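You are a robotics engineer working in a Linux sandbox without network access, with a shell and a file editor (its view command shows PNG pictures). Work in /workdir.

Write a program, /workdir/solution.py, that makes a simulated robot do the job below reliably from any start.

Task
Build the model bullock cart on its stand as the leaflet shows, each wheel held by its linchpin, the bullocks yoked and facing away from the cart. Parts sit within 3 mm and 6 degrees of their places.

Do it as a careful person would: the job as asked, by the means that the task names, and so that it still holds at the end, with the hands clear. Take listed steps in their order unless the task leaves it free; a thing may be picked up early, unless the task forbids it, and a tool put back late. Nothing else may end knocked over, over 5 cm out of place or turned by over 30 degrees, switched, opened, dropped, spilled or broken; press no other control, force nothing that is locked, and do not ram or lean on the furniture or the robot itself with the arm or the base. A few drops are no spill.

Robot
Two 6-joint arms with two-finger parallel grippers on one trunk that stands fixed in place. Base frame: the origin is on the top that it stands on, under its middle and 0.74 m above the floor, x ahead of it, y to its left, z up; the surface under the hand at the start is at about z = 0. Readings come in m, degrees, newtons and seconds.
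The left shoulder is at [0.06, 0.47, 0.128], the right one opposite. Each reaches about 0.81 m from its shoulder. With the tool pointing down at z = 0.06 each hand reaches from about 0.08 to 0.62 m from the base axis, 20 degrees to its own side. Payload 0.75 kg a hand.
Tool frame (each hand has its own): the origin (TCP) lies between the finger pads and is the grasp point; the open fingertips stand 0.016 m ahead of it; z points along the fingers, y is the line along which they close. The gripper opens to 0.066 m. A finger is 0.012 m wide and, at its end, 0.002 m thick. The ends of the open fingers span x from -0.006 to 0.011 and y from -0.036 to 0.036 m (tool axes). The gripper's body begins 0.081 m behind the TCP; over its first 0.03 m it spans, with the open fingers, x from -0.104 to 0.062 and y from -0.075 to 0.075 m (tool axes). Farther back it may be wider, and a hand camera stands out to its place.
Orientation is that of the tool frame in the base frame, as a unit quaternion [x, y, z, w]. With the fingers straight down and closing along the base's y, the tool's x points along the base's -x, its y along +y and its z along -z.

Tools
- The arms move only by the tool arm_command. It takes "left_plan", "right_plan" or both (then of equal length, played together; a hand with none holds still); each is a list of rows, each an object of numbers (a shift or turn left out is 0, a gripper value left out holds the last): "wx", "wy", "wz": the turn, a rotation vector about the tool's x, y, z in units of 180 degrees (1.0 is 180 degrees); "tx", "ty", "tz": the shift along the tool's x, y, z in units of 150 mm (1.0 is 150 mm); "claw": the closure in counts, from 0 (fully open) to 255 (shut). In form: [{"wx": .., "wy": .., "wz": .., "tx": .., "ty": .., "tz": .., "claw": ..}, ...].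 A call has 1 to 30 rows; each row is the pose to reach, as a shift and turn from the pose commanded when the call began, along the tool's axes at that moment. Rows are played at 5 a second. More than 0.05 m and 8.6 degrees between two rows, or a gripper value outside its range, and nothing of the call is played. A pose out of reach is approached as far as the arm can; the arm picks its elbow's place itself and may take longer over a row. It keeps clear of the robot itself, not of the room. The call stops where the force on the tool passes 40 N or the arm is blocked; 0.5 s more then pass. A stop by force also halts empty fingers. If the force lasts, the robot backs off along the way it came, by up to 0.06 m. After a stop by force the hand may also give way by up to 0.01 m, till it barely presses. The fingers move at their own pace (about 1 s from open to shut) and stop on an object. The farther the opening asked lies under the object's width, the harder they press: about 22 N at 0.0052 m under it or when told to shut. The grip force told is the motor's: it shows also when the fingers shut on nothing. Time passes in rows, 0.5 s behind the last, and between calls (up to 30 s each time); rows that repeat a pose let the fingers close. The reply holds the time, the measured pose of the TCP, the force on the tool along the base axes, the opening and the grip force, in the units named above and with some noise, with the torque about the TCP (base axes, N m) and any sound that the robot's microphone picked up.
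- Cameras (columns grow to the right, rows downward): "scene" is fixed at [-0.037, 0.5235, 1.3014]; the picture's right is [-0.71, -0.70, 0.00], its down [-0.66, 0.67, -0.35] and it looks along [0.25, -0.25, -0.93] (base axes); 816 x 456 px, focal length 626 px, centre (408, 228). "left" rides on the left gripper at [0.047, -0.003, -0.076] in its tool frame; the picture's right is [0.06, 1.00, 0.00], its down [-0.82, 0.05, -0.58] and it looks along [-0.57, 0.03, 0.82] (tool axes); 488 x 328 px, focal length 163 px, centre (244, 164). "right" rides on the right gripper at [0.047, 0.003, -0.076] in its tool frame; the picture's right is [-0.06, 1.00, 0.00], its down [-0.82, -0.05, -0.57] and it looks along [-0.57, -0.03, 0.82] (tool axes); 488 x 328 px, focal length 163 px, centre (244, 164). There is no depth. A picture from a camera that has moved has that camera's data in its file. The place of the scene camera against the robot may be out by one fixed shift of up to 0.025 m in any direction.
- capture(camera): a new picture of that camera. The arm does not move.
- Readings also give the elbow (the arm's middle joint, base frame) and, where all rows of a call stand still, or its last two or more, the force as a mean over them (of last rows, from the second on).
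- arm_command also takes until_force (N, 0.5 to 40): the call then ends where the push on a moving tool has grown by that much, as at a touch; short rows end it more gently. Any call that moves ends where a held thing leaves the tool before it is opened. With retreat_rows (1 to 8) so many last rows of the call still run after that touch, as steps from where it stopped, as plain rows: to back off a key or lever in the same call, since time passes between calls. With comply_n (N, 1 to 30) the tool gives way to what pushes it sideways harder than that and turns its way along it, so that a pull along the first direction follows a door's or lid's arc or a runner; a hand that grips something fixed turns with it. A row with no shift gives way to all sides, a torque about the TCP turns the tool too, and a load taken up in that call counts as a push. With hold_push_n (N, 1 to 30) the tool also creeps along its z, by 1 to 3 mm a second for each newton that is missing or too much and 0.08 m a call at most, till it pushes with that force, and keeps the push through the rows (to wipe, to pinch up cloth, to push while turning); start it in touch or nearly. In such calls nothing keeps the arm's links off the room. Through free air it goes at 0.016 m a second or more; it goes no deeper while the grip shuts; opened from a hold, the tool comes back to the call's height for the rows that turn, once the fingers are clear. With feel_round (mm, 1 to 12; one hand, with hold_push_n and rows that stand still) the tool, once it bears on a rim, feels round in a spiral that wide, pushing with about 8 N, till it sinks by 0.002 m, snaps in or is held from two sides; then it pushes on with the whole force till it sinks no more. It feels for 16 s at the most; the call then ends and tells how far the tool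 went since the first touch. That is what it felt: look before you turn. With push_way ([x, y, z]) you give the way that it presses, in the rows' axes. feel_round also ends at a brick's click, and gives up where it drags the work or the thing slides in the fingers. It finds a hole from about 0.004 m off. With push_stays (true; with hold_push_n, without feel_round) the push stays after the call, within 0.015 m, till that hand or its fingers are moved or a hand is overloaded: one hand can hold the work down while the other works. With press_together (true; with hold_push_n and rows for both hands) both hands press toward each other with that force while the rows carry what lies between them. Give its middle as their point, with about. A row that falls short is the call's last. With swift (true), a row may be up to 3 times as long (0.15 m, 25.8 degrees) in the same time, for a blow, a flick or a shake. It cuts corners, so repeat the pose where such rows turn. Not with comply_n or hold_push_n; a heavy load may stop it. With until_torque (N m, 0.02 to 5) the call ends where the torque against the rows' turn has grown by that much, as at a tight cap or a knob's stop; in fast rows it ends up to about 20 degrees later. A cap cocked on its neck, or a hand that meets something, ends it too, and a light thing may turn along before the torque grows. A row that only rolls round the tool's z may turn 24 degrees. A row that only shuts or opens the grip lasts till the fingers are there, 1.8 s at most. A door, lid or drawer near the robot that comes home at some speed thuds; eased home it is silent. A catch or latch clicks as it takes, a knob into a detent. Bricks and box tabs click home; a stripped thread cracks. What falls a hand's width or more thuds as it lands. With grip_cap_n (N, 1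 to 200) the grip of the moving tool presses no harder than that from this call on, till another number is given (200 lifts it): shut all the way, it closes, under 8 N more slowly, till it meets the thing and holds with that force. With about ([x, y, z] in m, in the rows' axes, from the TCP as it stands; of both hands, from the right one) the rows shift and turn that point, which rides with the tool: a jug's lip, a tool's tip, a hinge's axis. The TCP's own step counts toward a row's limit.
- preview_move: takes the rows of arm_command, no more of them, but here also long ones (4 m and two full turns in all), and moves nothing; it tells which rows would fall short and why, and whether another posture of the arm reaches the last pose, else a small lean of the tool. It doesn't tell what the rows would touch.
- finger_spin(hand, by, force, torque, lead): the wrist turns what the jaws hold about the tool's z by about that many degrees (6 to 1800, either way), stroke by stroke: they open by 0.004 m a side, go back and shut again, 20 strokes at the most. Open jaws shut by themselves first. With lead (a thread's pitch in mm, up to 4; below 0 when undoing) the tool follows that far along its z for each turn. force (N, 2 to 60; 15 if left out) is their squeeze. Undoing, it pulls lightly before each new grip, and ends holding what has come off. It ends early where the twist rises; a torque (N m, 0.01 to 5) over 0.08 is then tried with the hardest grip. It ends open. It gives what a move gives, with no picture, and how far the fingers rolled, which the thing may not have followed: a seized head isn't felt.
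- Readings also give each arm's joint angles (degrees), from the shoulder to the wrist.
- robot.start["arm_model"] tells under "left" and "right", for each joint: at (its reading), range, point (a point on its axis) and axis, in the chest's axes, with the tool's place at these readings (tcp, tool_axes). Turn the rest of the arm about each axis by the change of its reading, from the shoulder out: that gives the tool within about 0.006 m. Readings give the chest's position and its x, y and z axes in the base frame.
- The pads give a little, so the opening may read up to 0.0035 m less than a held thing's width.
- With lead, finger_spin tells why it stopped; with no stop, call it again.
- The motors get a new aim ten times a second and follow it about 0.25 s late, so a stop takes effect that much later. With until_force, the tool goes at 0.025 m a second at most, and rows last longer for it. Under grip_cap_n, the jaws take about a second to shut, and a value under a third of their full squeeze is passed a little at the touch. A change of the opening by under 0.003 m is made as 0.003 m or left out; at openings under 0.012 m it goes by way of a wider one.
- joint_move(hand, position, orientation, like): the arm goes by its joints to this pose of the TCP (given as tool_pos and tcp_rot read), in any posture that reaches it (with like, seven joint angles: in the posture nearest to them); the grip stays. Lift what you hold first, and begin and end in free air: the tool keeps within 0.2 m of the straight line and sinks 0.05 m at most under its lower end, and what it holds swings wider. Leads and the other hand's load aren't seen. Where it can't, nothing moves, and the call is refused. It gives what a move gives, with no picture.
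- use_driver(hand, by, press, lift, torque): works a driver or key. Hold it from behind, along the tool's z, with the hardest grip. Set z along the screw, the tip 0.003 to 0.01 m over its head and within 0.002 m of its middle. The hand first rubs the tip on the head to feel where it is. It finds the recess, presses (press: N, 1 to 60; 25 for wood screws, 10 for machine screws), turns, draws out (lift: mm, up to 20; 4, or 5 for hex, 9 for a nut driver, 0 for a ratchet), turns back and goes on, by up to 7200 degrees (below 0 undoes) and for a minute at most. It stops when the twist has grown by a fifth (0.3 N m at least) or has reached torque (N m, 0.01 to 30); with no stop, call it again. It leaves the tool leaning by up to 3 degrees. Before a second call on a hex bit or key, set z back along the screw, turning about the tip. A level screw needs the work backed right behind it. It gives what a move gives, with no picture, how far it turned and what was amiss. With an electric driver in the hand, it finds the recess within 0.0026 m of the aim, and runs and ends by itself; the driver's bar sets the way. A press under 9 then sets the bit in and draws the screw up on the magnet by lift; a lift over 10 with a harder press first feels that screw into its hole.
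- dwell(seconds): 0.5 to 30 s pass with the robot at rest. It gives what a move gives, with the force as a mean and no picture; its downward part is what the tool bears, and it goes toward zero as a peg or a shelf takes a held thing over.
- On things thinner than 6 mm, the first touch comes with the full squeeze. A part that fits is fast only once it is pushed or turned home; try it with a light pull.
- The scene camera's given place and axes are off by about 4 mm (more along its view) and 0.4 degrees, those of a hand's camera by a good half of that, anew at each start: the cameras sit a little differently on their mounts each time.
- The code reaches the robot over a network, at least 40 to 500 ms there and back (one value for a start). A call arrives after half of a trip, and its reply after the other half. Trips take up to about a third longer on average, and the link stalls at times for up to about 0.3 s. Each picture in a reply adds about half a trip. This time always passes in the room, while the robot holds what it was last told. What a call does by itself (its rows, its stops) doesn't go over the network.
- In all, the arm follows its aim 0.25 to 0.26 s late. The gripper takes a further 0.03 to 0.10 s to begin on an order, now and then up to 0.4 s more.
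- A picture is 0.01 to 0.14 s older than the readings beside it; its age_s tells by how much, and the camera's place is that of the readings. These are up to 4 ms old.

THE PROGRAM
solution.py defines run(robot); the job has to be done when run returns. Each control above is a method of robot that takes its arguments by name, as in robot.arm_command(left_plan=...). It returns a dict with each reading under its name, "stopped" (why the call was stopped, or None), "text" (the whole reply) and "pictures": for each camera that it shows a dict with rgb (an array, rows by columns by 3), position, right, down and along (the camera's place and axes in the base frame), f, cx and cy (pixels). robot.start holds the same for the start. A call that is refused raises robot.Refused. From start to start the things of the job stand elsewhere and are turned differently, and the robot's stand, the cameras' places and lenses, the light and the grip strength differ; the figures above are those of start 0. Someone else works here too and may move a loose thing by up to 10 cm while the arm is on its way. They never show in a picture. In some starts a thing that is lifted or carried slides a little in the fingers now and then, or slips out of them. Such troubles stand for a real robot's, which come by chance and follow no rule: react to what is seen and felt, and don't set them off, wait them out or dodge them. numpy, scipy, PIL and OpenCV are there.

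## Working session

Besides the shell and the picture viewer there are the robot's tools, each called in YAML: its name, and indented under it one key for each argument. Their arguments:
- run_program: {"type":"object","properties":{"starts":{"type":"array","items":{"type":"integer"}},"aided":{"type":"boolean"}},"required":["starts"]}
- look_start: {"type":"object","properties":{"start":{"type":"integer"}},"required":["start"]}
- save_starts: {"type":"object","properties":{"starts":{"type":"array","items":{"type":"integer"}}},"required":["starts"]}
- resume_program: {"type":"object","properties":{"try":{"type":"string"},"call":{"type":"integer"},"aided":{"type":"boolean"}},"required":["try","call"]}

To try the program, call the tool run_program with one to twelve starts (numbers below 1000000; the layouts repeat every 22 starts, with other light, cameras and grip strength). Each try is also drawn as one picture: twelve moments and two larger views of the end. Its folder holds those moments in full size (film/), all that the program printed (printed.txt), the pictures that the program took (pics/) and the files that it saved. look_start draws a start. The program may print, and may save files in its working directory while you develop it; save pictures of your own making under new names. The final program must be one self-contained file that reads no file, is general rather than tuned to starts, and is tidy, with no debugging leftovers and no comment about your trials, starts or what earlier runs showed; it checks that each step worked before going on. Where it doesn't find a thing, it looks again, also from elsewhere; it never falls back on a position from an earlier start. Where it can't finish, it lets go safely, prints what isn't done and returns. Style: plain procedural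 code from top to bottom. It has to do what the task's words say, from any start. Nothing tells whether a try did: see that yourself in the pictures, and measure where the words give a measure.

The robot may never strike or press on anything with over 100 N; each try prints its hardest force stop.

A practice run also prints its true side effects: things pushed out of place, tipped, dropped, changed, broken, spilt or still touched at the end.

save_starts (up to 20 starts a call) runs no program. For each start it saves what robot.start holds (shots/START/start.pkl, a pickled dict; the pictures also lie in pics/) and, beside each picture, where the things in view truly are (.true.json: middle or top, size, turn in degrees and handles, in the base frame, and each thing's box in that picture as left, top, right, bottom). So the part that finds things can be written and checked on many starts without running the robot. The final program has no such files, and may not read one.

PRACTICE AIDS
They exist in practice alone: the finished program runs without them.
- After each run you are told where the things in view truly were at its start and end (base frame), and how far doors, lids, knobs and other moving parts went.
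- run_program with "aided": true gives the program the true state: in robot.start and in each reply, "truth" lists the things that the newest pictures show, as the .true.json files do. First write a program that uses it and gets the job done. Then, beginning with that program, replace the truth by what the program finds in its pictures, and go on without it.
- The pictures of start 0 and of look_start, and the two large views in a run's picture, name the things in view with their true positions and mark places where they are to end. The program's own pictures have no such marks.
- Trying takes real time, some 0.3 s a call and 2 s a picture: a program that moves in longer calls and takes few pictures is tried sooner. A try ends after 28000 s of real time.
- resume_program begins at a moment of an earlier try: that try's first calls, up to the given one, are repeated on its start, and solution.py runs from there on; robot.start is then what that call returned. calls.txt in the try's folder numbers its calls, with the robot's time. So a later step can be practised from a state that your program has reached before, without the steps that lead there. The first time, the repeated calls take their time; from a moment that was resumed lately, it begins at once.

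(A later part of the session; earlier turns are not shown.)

```bash
cd /workdir; cat src/head.txt; cat src/p1_geometry.py src/p2_shapes.py
```

```text
"""Builds the model bullock cart on its stand, in the leaflet's order.

The hands' cameras find the things by fitting their shapes to the edges in the pictures, and one filter keeps the
poses of the things and the errors of the arms. Each part is taken, passed to the other hand if need be, measured in
the fingers, aimed at its seat by sight, put in and looked at again. A step that fails is tried anew.
"""
import itertools
from contextlib import suppress
from functools import lru_cache
from types import SimpleNamespace

import cv2
import numpy as np
from numpy.linalg import inv, norm
from scipy.spatial import cKDTree
from scipy.spatial.transform import Rotation


class Record(SimpleNamespace):
    """Named values. A record equals only itself."""
    __eq__, __ne__, __hash__ = object.__eq__, object.__ne__, object.__hash__


# ---------------------------------------------------------------- poses

MM, DEG = 1e-3, np.pi / 180
X, Y, Z = np.eye(3)


def frame(place=(0, 0, 0), axes=np.eye(3)):
    pose = np.eye(4)
    pose[:3, :3], pose[:3, 3] = axes, place
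    return pose


def turn(axis, angle):
    return frame(axes=cv2.Rodrigues(np.asarray(axis, float) * angle)[0])


def from_twist(twist):
    return frame(twist[:3], cv2.Rodrigues(np.array(twist[3:], float))[0])


def to_twist(pose):
    return np.r_[pose[:3, 3], Rotation.from_matrix(pose[:3, :3]).as_rotvec()]


def adjoint(pose):
    """Carries a twist from the pose's own axes into its parent's."""
    out = np.kron(np.eye(2), pose[:3, :3])
    out[:3, 3:] = np.cross(pose[:3, 3], pose[:3, :3].T).T
    return out


def apply(pose, points):
    return np.asarray(points) @ pose[:3, :3].T + pose[:3, 3]


def unit(vector):
    return vector / (norm(vector, axis=-1, keepdims=True) + 1e-12)


def spread(mm, degrees):
    """The covariance of a twist with these standard deviations."""
    return np.diag(np.r_[np.broadcast_to(mm, 3) * MM, np.broadcast_to(degrees, 3) * DEG] ** 2)


# ---------------------------------------------------------------- arm kinematics

SHOULDER = {"left": np.array([0.06, 0.47, 0.128]), "right": np.array([0.06, -0.47, 0.128])}
UPPER_ARM, FOREARM, HAND_LENGTH = np.array([0.06, 0, 0.3]), 0.3, 0.1997
FLANGE = turn(Y, np.pi / 2)[:3, :3]


def linkage(side, q):
    """The tool's pose, and a point on and the direction of each joint's axis."""
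    axes, directions = np.eye(3), []
    points = [SHOULDER[side]]
    links = (0 * X, UPPER_ARM, FOREARM * X, 0 * X, 0 * X, HAND_LENGTH * X)
    for angle, axis, link in zip(q, (Z, Y, Y, X, Y, X), links):
        directions.append(axes @ axis)
        axes = axes @ cv2.Rodrigues(axis * angle)[0]
        points.append(points[-1] + axes @ link)
    return frame(points[-1], axes @ FLANGE), np.array(points[:-1]), np.array(directions)


def tool_at(side, q):
    return linkage(side, q)[0]


def jacobian(side, q):
    """The tool's twist, in its own axes, for a turn of each joint."""
    tool, points, directions = linkage(side, q)
    axes = tool[:3, :3]
    return np.hstack([np.cross(directions, tool[:3, 3] - points) @ axes, directions @ axes]).T


def joints_at(side, tool):
    """Elbow-up joint angles for one tool pose or an array of them."""
    tx, ty, tz, place = (tool[..., :3, k] for k in range(4))
    wrist = place - HAND_LENGTH * tz - SHOULDER[side]
    far, upper = norm(wrist, axis=-1), norm(UPPER_ARM)
    rise = np.arcsin(wrist[..., 2] / far)
    at_shoulder = np.arccos(np.clip((upper**2 + far**2 - FOREARM**2) / (2 * upper * far), -1, 1))
    at_wrist = np.arccos(np.clip((FOREARM**2 + far**2 - upper**2) / (2 * FOREARM * far), -1, 1))
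    waist, pitch = np.arctan2(wrist[..., 1], wrist[..., 0]), at_wrist - rise
    shoulder = np.arctan2(UPPER_ARM[2], UPPER_ARM[0]) - rise - at_shoulder
    along = np.stack([np.cos(waist) * np.cos(pitch), np.sin(waist) * np.cos(pitch), -np.sin(pitch)], -1)
    across = np.stack([-np.sin(waist), np.cos(waist), 0 * waist], -1)
    roll = np.arctan2((across * tz).sum(-1), (np.cross(across, along) * tz).sum(-1))
    bend = np.arccos(np.clip((along * tz).sum(-1), -1, 1))
    spin = np.arctan2((along * ty).sum(-1), -(along * tx).sum(-1))
    return np.stack([waist, shoulder, pitch - shoulder, roll, bend, spin], -1)


# ---------------------------------------------------------------- convex solids
# A solid is given, in millimetres, as a stack of rings with equally many corners.


def box(x0, x1, y0, y1, z0, z1):
    return np.array([[(x0, y0, z), (x1, y0, z), (x1, y1, z), (x0, y1, z)] for z in (z0, z1)], float)


def lathe(outline, at=(0, 0, 0), axis=2, corners=20):
    """A round solid from (radius, height) pairs."""
    a = np.arange(corners) * 2 * np.pi / corners
    rings = np.array([np.c_[r * np.cos(a), r * np.sin(a), np.full(corners, h)] for r, h in outline])
    return np.roll(rings, axis + 1, -1) + at


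def egg(at, radii, pitch=0):
    a = np.linspace(0.2, np.pi - 0.2, 8)
    ball = lathe(zip(np.sin(a), -np.cos(a)), axis=0, corners=14)
    return apply(turn(Y, pitch * DEG), ball * radii) + at


def rod(start, end, start_radius, end_radius):
    way = np.subtract(end, start)
    axes = Rotation.align_vectors([way], [Z])[0].as_matrix()
    return apply(frame(start, axes), lathe([(start_radius, 0), (end_radius, norm(way))], corners=8))


def convex(rings):
    """The planes of a solid, and its edges with the normals of the faces at either side."""
    here = np.asarray(rings, float) * MM
    beside = np.roll(here, -1, 1)
    count, corners = here.shape[:2]
    middle = here.mean((0, 1))
    normals = np.vstack([np.cross(beside[1:] - here[:-1], here[1:] - beside[:-1]).reshape(-1, 3),
                         np.cross(here, beside).sum(1)[[0, -1]]])
    on_face = np.vstack([(here[1:] + here[:-1] + beside[1:] + beside[:-1]).reshape(-1, 3) / 4,
                         here.mean(1)[[0, -1]]])
    normals = unit(normals) * np.sign(((on_face - middle) * normals).sum(1))[:, None]
    sides = np.arange((count - 1) * corners).reshape(-1, corners)
    faces = np.vstack([np.full(corners, sides.size), sides, np.full(corners, sides.size + 1)])
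    return Record(rings=here, normals=normals, offsets=(normals * on_face).sum(1),
                  middle=middle, radius=norm(here - middle, axis=2).max(),
                  starts=np.vstack([here.reshape(-1, 3), here[:-1].reshape(-1, 3)]),
                  ends=np.vstack([beside.reshape(-1, 3), here[1:].reshape(-1, 3)]),
                  face_a=normals[np.r_[faces[:-1].ravel(), sides.ravel()]],
                  face_b=normals[np.r_[faces[1:].ravel(), np.roll(sides, 1, 1).ravel()]])


def surface_points(rings, spacing):
    """Points that cover the surface of a solid."""
    ends = [np.broadcast_to(rings[k].mean(0), rings[:1].shape) for k in (0, -1)]
    grid = np.vstack([ends[0], rings, ends[1]])
    grid = np.hstack([grid, grid[:, :1]])
    for _ in range(2):
        steps = np.ceil(norm(np.diff(grid, axis=0), axis=2).max(1) / spacing).astype(int)
        strips = [np.linspace(a, b, n, endpoint=False) for a, b, n in zip(grid, grid[1:], steps)]
        grid = np.vstack(strips + [grid[-1:]]).swapaxes(0, 1)
    points = grid.reshape(-1, 3)
    return points[np.unique(np.round(points / spacing * 1.3), axis=0, return_index=True)[1]]


SMOOTH, CREASE, MOUTH = range(3)


def shape(*pieces):
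    """A rigid shape from (paint, rings, holes...) pieces. One without paint only blocks the view."""
    solids, edges = [], []
    for paint, rings, *holes in pieces:
        solid = convex(rings)
        solid.paint, solid.holes = paint, [convex(hole) for hole in holes]
        solids.append(solid)
        for body in ([solid] + solid.holes if paint else []):
            faces = np.array([body.face_a, body.face_b])
            kind = np.where(faces.prod(0).sum(1) < 0.6, CREASE, SMOOTH)
            on_surface = ((body.starts + body.ends) / 2 @ solid.normals.T - solid.offsets).max(1) > -0.05 * MM
            if body is not solid:
                kind[:] = MOUTH
                faces *= np.where(abs(faces @ body.normals[-1]) > 0.9, 1, -1)[..., None]
            columns = body.starts, body.ends, *faces, kind, np.full(len(kind), paint)
            edges.append([column[on_surface] for column in columns])
    starts, ends, face_a, face_b, kind, paint = map(np.concatenate, zip(*edges))
    middles, radii = np.array([s.middle for s in solids]), np.array([s.radius for s in solids])
    corners = np.vstack([s.rings.reshape(-1, 3) for s in solids])
    middle = (corners.min(0) + corners.max(0)) / 2
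    return Record(solids=solids, middles=middles, radii=radii, corners=corners, middle=middle,
                  radius=norm(corners - middle, axis=1).max(), starts=starts, ends=ends,
                  face_a=face_a, face_b=face_b, kind=kind, paint=paint)


# ---------------------------------------------------------------- shapes (millimetres)
# The stand's frame is the cart's: x points from the axle to the bullocks and y to the cart's left.

SIDES = (1, -1)
AXLE_X, AXLE_Z, PIN_Y = -65, 58, 60
PEGS_X, YOKE_X = (-88, -45), 97.6


def peg(x, radius, foot, top):
    return "brown", lathe([(radius, foot), (radius, top - 2), (radius - 1, top)], (x, 0, 0))


def spindle(side):
    outline = [(5, 34 * side), (5, 65 * side), (2.6, 70 * side)]
    return "steel", lathe(outline, (AXLE_X, 0, AXLE_Z), axis=1, corners=12)


STAND = shape(
    ("grey", box(-135, 135, -80, 80, 2, 16), *[box(41.4, 102.6, 20.4 * s, 43.6 * s, 8, 16) for s in SIDES]),
    ("black", box(-90, -30, -7.2, 7.2, 16, 50)),
    ("brown", box(-100, -20, -18, 18, 50, 68)),
    ("brown", box(-73, -57, -34, 34, 50, 67)),
    *[spindle(s) for s in SIDES], *[peg(x, 3.8, 68, 79.5) for x in PEGS_X])
BOARD = shape(("pine", box(-140, 140, -130, 130, 0, 14)))
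LEAFLET = shape(("white", apply(turn(Y, 35.8 * DEG), box(-2, 0, -240, 240, 0, 326))))
WHEEL = shape(
    ("red", lathe([(10.4, -10), (10.4, 10)]), lathe([(5.3, -10), (5.3, 10)])),
    ("tyre", lathe([(40, -4), (40, 4)], corners=48), lathe([(33, -4), (33, 4)], corners=48)),
    ("", lathe([(32, -1.5), (32, 1.5)])))
PIN = shape(
    ("brass", lathe([(0.5, 0), (1.15, 2.2), (1.15, 12.7)])),
    ("brass", lathe([(2.75, 12.7), (2.75, 19.9)])),
    ("brass", lathe([(2.9, 19.9), (6, 23), (6, 34.1), (3.1, 37.1)])))
DOLL = shape(
    ("green", lathe([(5.8, 0), (7, 1.4), (7, 22.5), (6.5, 25), (3.8, 28.3)])),
    ("skin", egg((0, 0, 32.6), (5.7, 5.9, 5.9), 90)),
    ("green", egg((0, 0, 37.5), (3.6, 6.7, 6.7), 90)))
YOKE = shape(
    ("orange", box(-6.5, 6.5, -50, 50, 0, 10), lathe([(4, 0), (4, 10)])),
    *[("orange", egg((0, 51 * s, 5), (5.5, 5.3, 5.2))) for s in SIDES])
BED = shape(
    ("yellow", box(-125, 0, -28, 28, 0, 12), *[box(-117.8, -32.3, 18.9 * s, 25.1 * s, 4, 12) for s in SIDES],
     *[lathe([(4.7, 0), (4.7, 12)], (x, 0, 0)) for x in PEGS_X], lathe([(7.7, 4), (7.7, 12)], (-14, 0, 0))),
    ("yellow", box(-1, 106.3, -5.9, 5.9, 0.2, 11.9)),
    peg(YOKE_X, 3.5, 12, 26.1))
RAIL = shape(
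    ("blue", box(-46.1, 46.1, -2.35, 2.35, 36, 42.7)),
    ("blue", box(-42, 42, -2.35, 2.35, 0.2, 12.1)),
    *[("blue", box(x - 2.9, x + 2.9, -1.8, 1.8, 12.1, 36)) for x in np.linspace(-38.4, 38.4, 7)])


def bullock(coat):
    pieces = [("pink", egg((-8.2, 0, 55.2), (13.1, 13.2, 14.3))),
              ("green", box(-29.8, 29.8, -11, 11, 0.2, 7.4)),
              (coat, egg((-3.9, 0, 51.9), (32.2, 12.6, 16.3))),
              (coat, egg((4.1, 0, 69), (8, 6.1, 8.1))),
              (coat, egg((26, 0, 60.1), (14.9, 7.6, 11.2))),
              (coat, egg((45.1, 0, 64.1), (11.9, 7.2, 7.9), 35)),
              (coat, rod((-33, 0, 55.7), (-38.7, 0, 44.9), 1.1, 1.1)),
              (coat, rod((-38.7, 0, 44.9), (-37.8, 0, 27.4), 1.1, 1.1))]
    for s in SIDES:
        pieces += [(coat, rod((x, 5.9 * s, 7.4), (x, 6.5 * s, 46), 2.8, 4.4)) for x in (-23.9, 17.4)]
        pieces += [(coat, egg((40.1, 9.6 * s, 66), (1.5, 3.9, 2))),
                   ("orange", rod((41.2, 3 * s, 68.2), (41.1, 8 * s, 76.8), 2.1, 1.6)),
                   ("orange", rod((41.1, 8 * s, 76.8), (42.1, 6 * s, 86), 1.6, 0.6))]
    return shape(*pieces)


# The hand, in the tool's frame. The middle of a fingertip's edge is at TIP.
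TIP = np.array([3.7, 0, 15.7])


def finger_ring(z, outer=None):
    back = TIP[2] - z
    near, far, inner, outer = -1.4 - 0.36 * back, 8.9 + 0.19 * back, 0.1 * back - 0.1, outer or 0.8 + 0.48 * back
    return [(near, inner, z), (far, inner, z), (far, outer, z), (near, outer, z)]


FINGER_END = np.array([finger_ring(TIP[2]), finger_ring(-25)])
FINGER_ROOT = [np.array([finger_ring(-25), finger_ring(-42, 25), finger_ring(-58, 25)]),
               lathe([(10, 7.3), (10, 26.5)], (16, 0, -50.5), axis=1, corners=12), box(-19, 18.5, 7.6, 26, -81, -57)]
PALM = [box(-25, 20, -78, 78, -103, -74), box(-105, -25, -22, 22, -135, -88), box(-32, 32, -32, 32, -200, -103)]
CAMERA_BOX = box(20, 60, -12, 12, -111, -74)


def hand_shape(gap):
    pieces = [("black", FINGER_END)] + [("", rings) for rings in FINGER_ROOT]
    fingers = [(paint, (rings + Y * gap / 2 / MM) * (1, s, 1)) for s in SIDES for paint, rings in pieces]
    return shape(*fingers, *[("", rings) for rings in PALM])


def balls(solids, spacing, radius):
    """Balls (x, y, z, radius) in metres that cover some solids."""
    points = np.vstack([surface_points(rings, spacing) for rings in solids])
    return np.c_[points, np.full(len(points), radius)] * MM


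FINGER_BALLS = np.vstack([balls([np.array([finger_ring(TIP[2]), finger_ring(0)])], 3, 0),
                          balls([np.array([finger_ring(0), finger_ring(-25)])], 5, 1.5), balls(FINGER_ROOT, 12, 5)])
PALM_BALLS = balls(PALM + [CAMERA_BOX], 20, 10)
BASE_BALLS = balls([lathe([(105, 0), (105, 7)]), lathe([(75, 7), (75, 80)]), lathe([(50, 80), (50, 180)])], 7, 0)


def hand_balls(gap):
    finger = FINGER_BALLS + (0, gap / 2, 0, 0)
    return np.vstack([finger, finger * (1, -1, 1, 1), PALM_BALLS])


def skin(form):
    """Balls that cover a shape, closer together on its small solids and along its sharp edges."""
    sharp = form.kind == CREASE
    lines = [np.linspace(a, b, int(norm(a - b) / (2 * MM)), endpoint=False)
             for a, b in zip(form.starts[sharp], form.ends[sharp])]
    faces = [balls([solid.rings / MM], np.clip(solid.radius / MM / 12, 2.5, 7), 0) for solid in form.solids]
    return np.vstack(faces + [np.c_[line, np.zeros(len(line))] for line in lines])
```

```bash
cd /workdir; cat src/p3_edges.py src/p4_filter.py
```

```text
# ---------------------------------------------------------------- fitting a shape to a picture
# In this part a "pose" is that of a shape in the camera's frame.

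CHANCE_MERIT = 0.35
TO_LIGHT = np.float32((np.arange(256) / 255) ** 2.2)

# Ranges of hue (degrees), richness and brightness within which a pixel shows a paint.
# Richness is the saturation, raised toward yellow because glare shifts warm colours that way.
ANY_HUE = (-999, 999)
PAINTS = {
    "red": [((-10, 12), (0.42, 9), (0.18, 2))],
    "black": [(ANY_HUE, (-1, 0.5), (-1, 0.42))],
    "tyre": [((-10, 16), (0.42, 9), (0.18, 2)), ((-20, 20), (0.08, 0.45), (0.3, 0.8)),
             (ANY_HUE, (-1, 0.55), (-1, 0.55))],
    "orange": [((7, 31), (0.62, 9), (0.3, 2)), ((17, 36), (0.38, 9), (0.88, 2))],
    "brass": [((23, 63), (0.65, 9), (0.14, 2))],
    "yellow": [((33, 66), (0.7, 9), (0.2, 2))],
    "green": [((85, 150), (0.6, 9), (0.12, 2))],
    "blue": [((210, 255), (0.5, 9), (0.12, 2))],
    "pink": [((-35, -8), (0.35, 9), (0.2, 2))],
    "pine": [((29, 90), (0.17, 0.7), (0.2, 2))],
    "brown": [((13, 34), (0.2, 0.8), (0.12, 2))],
    "white": [(ANY_HUE, (-1, 0.35), (0.42, 2))],
    "grey": [(ANY_HUE, (-1, 0.28), (0.15, 2))],
}


@lru_cache(8)
def colour_levels(picture):
    image = np.float32(picture.rgb) / 255
    sharper = image + 0.5 * (cv2.GaussianBlur(image, (0, 0), 0.7) - cv2.GaussianBlur(image, (0, 0), 2))
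    hue, saturation, value = cv2.split(cv2.cvtColor(np.clip(sharper, 0, 1), cv2.COLOR_RGB2HSV))
    hue = (hue + 80) % 360 - 80
    return hue, saturation * (1 + 0.05 * np.clip(hue - 30, 0, 30)), value


@lru_cache(80)
def likeness(picture, paint, blur):
    """For each pixel, how well its colour suits the paint, from 0 to 1."""
    if blur:
        return cv2.GaussianBlur(likeness(picture, paint, 0), (0, 0), blur)
    best = 0
    for ranges in PAINTS[paint]:
        like = 1
        for level, (low, high), soft in zip(colour_levels(picture), ranges, (6, 0.18, 0.12)):
            like = like * np.clip(0.5 + np.minimum(level - low, high - level) / soft, 0, 1)
        best = np.maximum(best, like)
    if paint == "brass":
        # A narrow glint beside brass is brass too.
        glint = cv2.morphologyEx(picture.rgb[..., 1], cv2.MORPH_TOPHAT, np.ones((9, 9)))
        best = np.maximum(best, np.clip(np.float32(glint) / 25 - 0.6, 0, 1) * cv2.dilate(best, np.ones((7, 7))))
    return best


@lru_cache(24)
def edge_maps(picture, blur):
    """For eight directions, one below the other, how near (0 to 255) each pixel is to an edge that faces that way."""
    if blur:
        grown = cv2.dilate(edge_maps(picture, 0), np.ones((2 * blur - 1, 2 * blur - 1)))
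        return cv2.GaussianBlur(grown, (0, 0), 0.7 * blur)
    dx, dy = (cv2.Sobel(picture.rgb, cv2.CV_32F, k, 1 - k, scale=0.057) for k in (1, 0))
    xx, xy, yy = (cv2.transform(product, np.ones((1, 3))) for product in (dx * dx, dx * dy, dy * dy))
    peak = cv2.dilate(xx + yy, np.ones((3, 3))) + 1e-3
    ways = np.array([(np.cos(a) ** 2, np.sin(2 * a), np.sin(a) ** 2) for a in np.arange(8) * np.pi / 8], np.float32)
    facing = np.tensordot(ways, [xx, xy, yy] / peak, 1) ** 2
    return cv2.convertScaleAbs(np.vstack(facing * np.clip((peak**0.5 - 2) / 6, 0, 1)), alpha=255)


def pixels(picture, points):
    scale = picture.f / np.maximum(points[..., 2], 1e-3)
    return np.stack([points[..., k] * scale + picture.centre[k] for k in (0, 1)], -1)


def in_frame(picture, uv, border=3):
    height, width = picture.rgb.shape[:2]
    return (abs(uv[..., 0] - width / 2) < width / 2 - border) & (abs(uv[..., 1] - height / 2) < height / 2 - border)


def read_at(image, uv):
    return cv2.remap(image, uv.astype(np.float32), None, cv2.INTER_LINEAR, borderMode=cv2.BORDER_REPLICATE)


def crossing(solid, eye, rays, grown):
    """Where rays enter and leave a solid, as fractions of their length."""
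    slope = solid.normals @ rays.T + 1e-13
    at = (solid.offsets + grown - solid.normals @ eye)[:, None] / slope
    return np.where(slope < 0, at, -9).max(0), np.where(slope > 0, at, 9).min(0)


def hidden(form, pose, points, halo=0.0):
    """Which points lie behind a shape, or within an angle of its outline."""
    eye, rays = -pose[:3, 3] @ pose[:3, :3], points @ pose[:3, :3]
    length, middles = norm(rays, axis=1), form.middles - eye
    distance, ahead = norm(middles, axis=1), unit(rays) @ middles.T
    grown = distance * halo if halo else np.full(len(distance), -0.15 * MM)
    nearest = np.clip(ahead, 0, length[:, None])
    close = distance**2 - 2 * nearest * ahead + nearest**2 < (form.radii + 2 * abs(grown)) ** 2
    behind = np.zeros(len(points), bool)
    for k in np.flatnonzero(close.any(0)):
        solid, i = form.solids[k], np.flatnonzero(close[:, k] & ~behind)
        enter, leave = crossing(solid, eye, rays[i], grown[k])
        leave = np.minimum(leave, 1 - (0.2 * MM + 3 * max(grown[k], 0)) / length[i])
        hit = (enter < leave) & (leave > 0)
        for hole in solid.holes:
            opens, closes = crossing(hole, eye, rays[i], abs(grown[k]) + 0.01 * MM)
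            hit &= (opens > enter) | (closes < leave)
        behind[i[hit]] = True
    return behind


def outline(picture, form, pose, blockers):
    """Points, some pixels apart, along the edges of a shape that the camera sees."""
    step = 1.5 if form.radius < 0.03 else 2.5
    to_eye = -pose[:3, 3] @ pose[:3, :3] - form.starts
    seen_a, seen_b = (to_eye * form.face_a).sum(1) > 0, (to_eye * form.face_b).sum(1) > 0
    rim = seen_a != seen_b
    starts, ends = apply(pose, form.starts), apply(pose, form.ends)
    edge = np.flatnonzero((rim | (form.kind != SMOOTH) & seen_a) & (np.maximum(starts[:, 2], ends[:, 2]) > 0.02))
    a, b = starts[edge], ends[edge]
    cut = a + (b - a) * ((0.02 - a[:, 2:]) / (b[:, 2:] - a[:, 2:] + 1e-12))
    a, b = np.where(a[:, 2:] < 0.02, cut, a), np.where(b[:, 2:] < 0.02, cut, b)
    run = pixels(picture, b) - pixels(picture, a)
    marks = np.r_[0, np.cumsum(norm(run, axis=1))]
    along = np.arange(step / 2, marks[-1], step)
    i = np.searchsorted(marks, along) - 1
    part = ((along - marks[i]) / (marks[i + 1] - marks[i]))[:, None]
    points = a[i] + (b - a)[i] * part * a[i, 2:] / (part * a[i, 2:] + (1 - part) * b[i, 2:])
    keep = np.flatnonzero(in_frame(picture, pixels(picture, points)))
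    keep = keep[~hidden(form, pose, points[keep])]
    for other, where in blockers:
        keep = keep[~hidden(other, where, points[keep], 1.5 / picture.f)]
    points, edge, normal = points[keep], edge[i[keep]], unit(run[i[keep]])[:, ::-1] * (1, -1)
    slope = np.c_[normal, -(normal * points[:, :2]).sum(1) / points[:, 2]] * picture.f / points[:, 2:]
    slope = slope @ pose[:3, :3]
    outward = np.where((slope * (form.face_a + form.face_b)[edge]).sum(1) < 0, -1, 1)[:, None]
    slope = np.c_[slope, np.cross(apply(inv(pose), points), slope)] * outward
    uv, normal, outer = pixels(picture, points), normal * outward, rim[edge]
    beyond = np.c_[(uv + 2 * normal - picture.centre) / picture.f, np.ones(len(uv))]
    outer[outer] = ~hidden(form, pose, beyond[outer])
    return Record(points=points, uv=uv, normal=normal, slope=slope, rim=rim[edge], outer=outer,
                  paint=form.paint[edge], edge=edge, weight=np.where(outer | (form.kind[edge] == MOUTH), 1, 0.3))


def across(edges, offsets, aside=0.0):
    """Pixel positions on lines across the edges."""
    start = edges.uv + aside * edges.normal[:, ::-1] * (1, -1)
    return start[:, None] + np.asarray(offsets)[:, None] * edges.normal[:, None]


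def paint_merit(picture, edges, uv, blur=0):
    """How well the colours on either side of each edge point would suit it at some pixel positions."""
    merit, step = np.full(uv.shape[:2], 0.7), edges.normal[:, None] * (1.5 + 0.6 * blur)
    for paint in PAINTS.keys() & set(edges.paint):
        i = edges.paint == paint
        inside, outside = (read_at(likeness(picture, paint, 0.6 * blur), uv[i] + s * step[i]) for s in (-1, 1))
        merit[i] = np.where(edges.outer[i, None], inside * (1 - 0.9 * outside), 0.8 * np.maximum(inside, outside))
    return merit


def merits(picture, edges, poses, blur):
    """How well an outline lies on the picture after each of some motions in the camera's frame."""
    uv = pixels(picture, np.einsum("kij,nj->nki", poses[:, :3, :3], edges.points, optimize=True) + poses[:, :3, 3])
    layer = np.rint(np.arctan2(*edges.normal.T[::-1]) / np.pi * 8) % 8
    sharp = read_at(edge_maps(picture, blur), uv + np.outer(layer, (0, len(picture.rgb)))[:, None]) / np.float32(255)
    colour = paint_merit(picture, edges, uv, blur)
    merit = np.where(in_frame(picture, uv, 0), 0.3 * sharp + 0.4 * sharp * colour + 0.3 * colour, 0.3)
    return np.average(merit, 0, edges.weight)


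def motions(pose, about, twists):
    """Twists of a shape about one of its points, as motions in the camera's frame."""
    moves = np.tile(frame(), (len(twists), 1, 1))
    moves[:, :3, :3], moves[:, :3, 3] = Rotation.from_rotvec(twists[:, 3:]).as_matrix(), twists[:, :3]
    return pose @ frame(about) @ moves @ inv(pose @ frame(about))


def thinned(edges, count):
    step = len(edges.uv) // count + 1
    return Record(**{name: column[::step] for name, column in vars(edges).items()})


def rough_fits(picture, form, pose, doubt, blockers):
    """A few poses within the doubt that suit the picture, from a search that narrows step by step."""
    carry, chance = adjoint(frame(-form.middle)), np.random.default_rng(0)
    root = np.linalg.cholesky(carry @ doubt @ carry.T + 1e-14 * np.eye(6))
    first = outline(picture, form, pose, blockers)
    to_pixels = first.slope @ inv(carry) @ root
    wide = np.percentile(norm(to_pixels, axis=1), 75)
    leaders, size = [np.zeros(6)], 1.15
    for stage in range(int(np.clip(np.log2(wide + 0.1) + 2, 2, 6))):
        blur, found = int(np.clip(size * wide / 5, 1, 5)), []
        for leader in leaders:
            start = motions(pose, form.middle, leader[None] @ root.T)[0]
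            edges = outline(picture, form, start @ pose, blockers) if stage else first
            if len(edges.uv) < 8:
                continue
            share, edges = min(edges.weight.sum() / first.weight.sum(), 1.25), thinned(edges, 110)
            tries = leader + chance.normal(size=(240 if stage else 1500, 6)) * size
            for _ in range(2):
                moves = motions(pose, form.middle, tries @ root.T) @ inv(start)
                score = 70 * share * (merits(picture, edges, moves, blur) - CHANCE_MERIT) - 0.5 * (tries**2).sum(1)
                order = np.argsort(-score)[:len(tries) // 20]
                found += zip(score[order], tries[order])
                tries = np.repeat(tries[order], 12, 0) + chance.normal(size=(12 * len(order), 6)) * size * 0.35
        leaders = []
        for _, candidate in sorted(found, key=lambda pair: -pair[0]):
            if all(np.std(to_pixels @ (candidate - other)) > max(0.35 * size * wide, 1) for other in leaders):
                leaders.append(candidate)
            if len(leaders) >= (5 if size * wide > 4 else 3):
                break
        size *= 0.5
    return [move @ pose for move in motions(pose, form.middle, np.reshape(leaders, (-1, 6)) @ root.T)]


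def match_edges(picture, edges, reach):
    """For each edge point, how far off the picture's edge is and how far that can be trusted."""
    offsets = np.arange(-reach - 1, reach + 1.01, 0.25)
    image = cv2.LUT(picture.rgb, TO_LIGHT)
    light = sum(read_at(image, across(edges, offsets, aside)) for aside in (-1, 0, 1)) / 3
    change = norm((light[:, 4:] - light[:, :-4]) * 116 * (light.mean(1, keepdims=True) + 0.004) ** -0.55, axis=2)
    offsets, before, here, after = offsets[3:-3], change[:, :-2], change[:, 1:-1], change[:, 2:]
    colour = 0.4 + 0.6 * paint_merit(picture, edges, across(edges, offsets))
    peaks = (here >= before) & (here > after)
    merit = peaks * np.minimum(here, 25) ** 0.7 * colour * np.exp(-((offsets / reach) ** 2))
    at = np.arange(len(merit)), merit.argmax(1)
    bend = np.minimum(before[at] - 2 * here[at] + after[at], -1e-6)
    trust = np.clip((here[at] - 3) / 9, 0, 1) * (merit[at] > 0)
    return offsets[at[1]] + 0.125 * (before[at] - after[at]) / bend, trust, colour[at]


def crowded(edges):
    """Edge points with a second edge so close beside them that the two blur into one."""
    i, j = cKDTree(edges.uv).query_pairs(3, output_type="ndarray").T
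    apart = abs(((edges.uv[i] - edges.uv[j]) * edges.normal[i]).sum(1))
    twin = (abs((edges.normal[i] * edges.normal[j]).sum(1)) > 0.93) & (apart > 0.5) & (apart < 2.3)
    return np.isin(np.arange(len(edges.uv)), np.r_[i[twin], j[twin]])


def fine_fit(picture, form, pose, expected, doubt, blockers):
    """Least-squares fit of the edges: the pose, its normal equations and how well it is borne out."""
    prior = np.diag(np.full(7, 1 / 0.25**2))
    prior[:6, :6] = inv(doubt + 1e-14 * np.eye(6))
    for reach in (3.5, 2.2, 1.5):
        edges = outline(picture, form, pose, blockers)
        if len(edges.uv) < 12:
            return None
        error, trust, colour = match_edges(picture, edges, reach)
        base = trust * colour * np.where(crowded(edges), 0.3, 2) * np.where(edges.rim, 1, 0.5)
        # The seventh unknown is how much fatter the outline looks than it is.
        slope, step = np.c_[edges.slope, edges.rim], np.zeros(7)
        pull = prior @ np.r_[to_twist(inv(expected) @ pose), 0]
        for scale in np.array([2, 1.4, 1, 1]) * reach / 3.2:
            weighted = slope.T * base / (1 + ((error - slope @ step) / scale) ** 2) ** 2
            step = np.linalg.solve(weighted @ slope + prior, weighted @ error - pull)
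        anchor, pose = pose, pose @ from_twist(step[:6])
    matrix, vector = weighted @ slope, weighted @ error
    share = matrix[:6, 6] / (matrix[6, 6] + prior[6, 6])
    edges.good = (trust > 0.25) & (abs(error - slope @ step) < 0.8)
    colour = paint_merit(picture, edges, edges.uv[:, None])[:, 0]
    close = np.minimum(2 * trust, 1) / (1 + ((error - slope @ step) / 0.7) ** 4)
    return Record(pose=pose, anchor=anchor, edges=edges, count=int(edges.good.sum()),
                  matrix=matrix[:6, :6] - np.outer(share, matrix[6, :6]), vector=vector[:6] - share * vector[6],
                  support=np.average(edges.good, weights=edges.weight),
                  merit=np.average(0.4 * close + 0.4 * close * colour + 0.2 * colour, weights=edges.weight))


# ---------------------------------------------------------------- what is where
# One Kalman filter holds the pose of every body (hands, cameras, things) and the errors of the
# joint readings. A body's pose is kept in the frame of its parent: a hand, the stand or none.

world = Record()
WOBBLE = spread(0.3, 0.12)


def new_states(doubt):
    size = len(world.doubt)
    world.doubt = np.pad(world.doubt, (0, 6))
    world.doubt[size:, size:] = doubt
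    return slice(size, size + 6)


def new_body(name, form, pose, doubt, parent=None):
    body = Record(name=name, form=form, pose=pose, parent=parent, slot=new_states(doubt),
                  side=None, known=True, misses=0)
    world.bodies.append(body)
    return body


def locate(body):
    """A body's pose in the base frame, and its twist per unit of each state of the filter."""
    above, slope = locate(body.parent) if body.parent else (frame(), np.zeros((6, len(world.doubt))))
    if body.side:
        above = tool_at(body.side, body.joints + body.offsets)
        slope[:, body.offset_slot] = jacobian(body.side, body.joints + body.offsets)
    slope = adjoint(inv(body.pose)) @ slope
    slope[:, body.slot] += np.eye(6)
    return above @ body.pose, slope


def place_of(body):
    return locate(body)[0]


def relative(base, body):
    """As locate, but in the frame of another body."""
    (base_pose, base_slope), (pose, slope) = locate(base), locate(body)
    pose = inv(base_pose) @ pose
    return pose, slope - adjoint(inv(pose)) @ base_slope


def shift_states(change):
    for body in world.bodies:
        body.pose = body.pose @ from_twist(change[body.slot])
        if body.side:
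            body.offsets = body.offsets + change[body.offset_slot]


def blend(measure, matrix, vector):
    """Takes in normal equations for a twist; measure() gives that twist and its slope."""
    done = np.zeros(len(world.doubt))
    for _ in range(3):
        twist, slope = measure()
        gain = world.doubt @ slope.T @ inv(np.eye(6) + matrix @ slope @ world.doubt @ slope.T)
        change = gain @ (vector + matrix @ (slope @ done - twist))
        shift_states(change - done)
        done = change
    doubt = world.doubt - gain @ matrix @ slope @ world.doubt
    world.doubt = (doubt + doubt.T) / 2


def own_doubt(body, doubt, about):
    """A doubt that is given in the frame about, in the body's own frame."""
    carry = adjoint(inv(place_of(body)) @ about)
    return carry @ doubt @ carry.T


def loosen(body, doubt):
    world.doubt[body.slot, body.slot] += doubt


def attach(body, parent):
    """Makes a body, where it is now, ride with a new parent."""
    body.pose, slope = relative(parent, body) if parent else locate(body)
    body.parent = parent
    carry = np.eye(len(world.doubt))
    carry[body.slot] = slope
    world.doubt = carry @ world.doubt @ carry.T


def set_joints(arm, joints):
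    """New readings. The part of their error that depends on the posture fades into a new one."""
    kept = np.exp(-abs(joints - arm.joints).sum() / 1.0 - 0.01)
    arm.joints, arm.pose = joints, from_twist(kept * to_twist(arm.pose))
    world.doubt[arm.slot] *= kept
    world.doubt[:, arm.slot] *= kept
    world.doubt[arm.slot, arm.slot] += (1 - kept**2) * WOBBLE


def take_fit(picture, body, fit):
    """Takes a fit into the filter, trusting it no further than the model and the lens allow."""
    middle = fit.edges.points.mean(0)
    distance = norm(middle) / MM
    sight = frame(middle, Rotation.align_vectors([middle], [Z])[0].as_matrix())
    carry = adjoint(inv(fit.anchor) @ sight)
    floor = carry @ spread(distance * np.array([6e-4, 6e-4, 2e-3]), 0.08) @ carry.T
    weight = 1 / (1 + fit.count / 300)
    soften = inv(np.eye(6) + weight * fit.matrix @ floor) * weight

    def measure():
        pose, slope = relative(picture.arm.camera, body)
        return to_twist(inv(fit.anchor) @ pose), slope

    blend(measure, soften @ fit.matrix, soften @ fit.vector)


def blockers_in(picture, but):
    """The shapes, with their poses in the camera's frame, that may hide the body but."""
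    view = inv(place_of(picture.arm.camera))
    return [(body.form, view @ place_of(body)) for body in world.bodies
            if body.form and body.known and body is not but]


def best_fit(picture, form, expected, doubt, blockers):
    """The best fit of a shape within a doubt, or None if too little of it would be in view."""
    edges = outline(picture, form, expected, blockers)
    if len(edges.uv) < 10:
        return None
    wide = np.percentile(((edges.slope @ doubt) * edges.slope).sum(1), 90) ** 0.5
    starts = [expected] * int(wide < 3) + (rough_fits(picture, form, expected, doubt, blockers) if wide > 0.8 else [])
    fits = [fit for fit in (fine_fit(picture, form, start, expected, doubt, blockers) for start in starts) if fit]
    for fit in fits:
        off = to_twist(inv(expected @ frame(form.middle)) @ fit.pose @ frame(form.middle))
        off = adjoint(frame(form.middle)) @ off
        fit.surprise = off @ np.linalg.solve(doubt + spread(0.1, 0.05), off)
        fit.score = (fit.merit - CHANCE_MERIT) * min(fit.edges.weight.sum() / edges.weight.sum(), 1.25)
        fit.score -= fit.surprise / 300
        fit.evidence = (fit.merit - CHANCE_MERIT) * fit.edges.weight.sum() ** 0.5 - 1
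    return max(fits, key=lambda fit: fit.score, default=None)


def fit_body(picture, body, extra=0):
    """Fits a body near where the filter expects it, give or take an extra doubt."""
    expected, slope = relative(picture.arm.camera, body)
    return best_fit(picture, body.form, expected, slope @ world.doubt @ slope.T + extra, blockers_in(picture, body))
```

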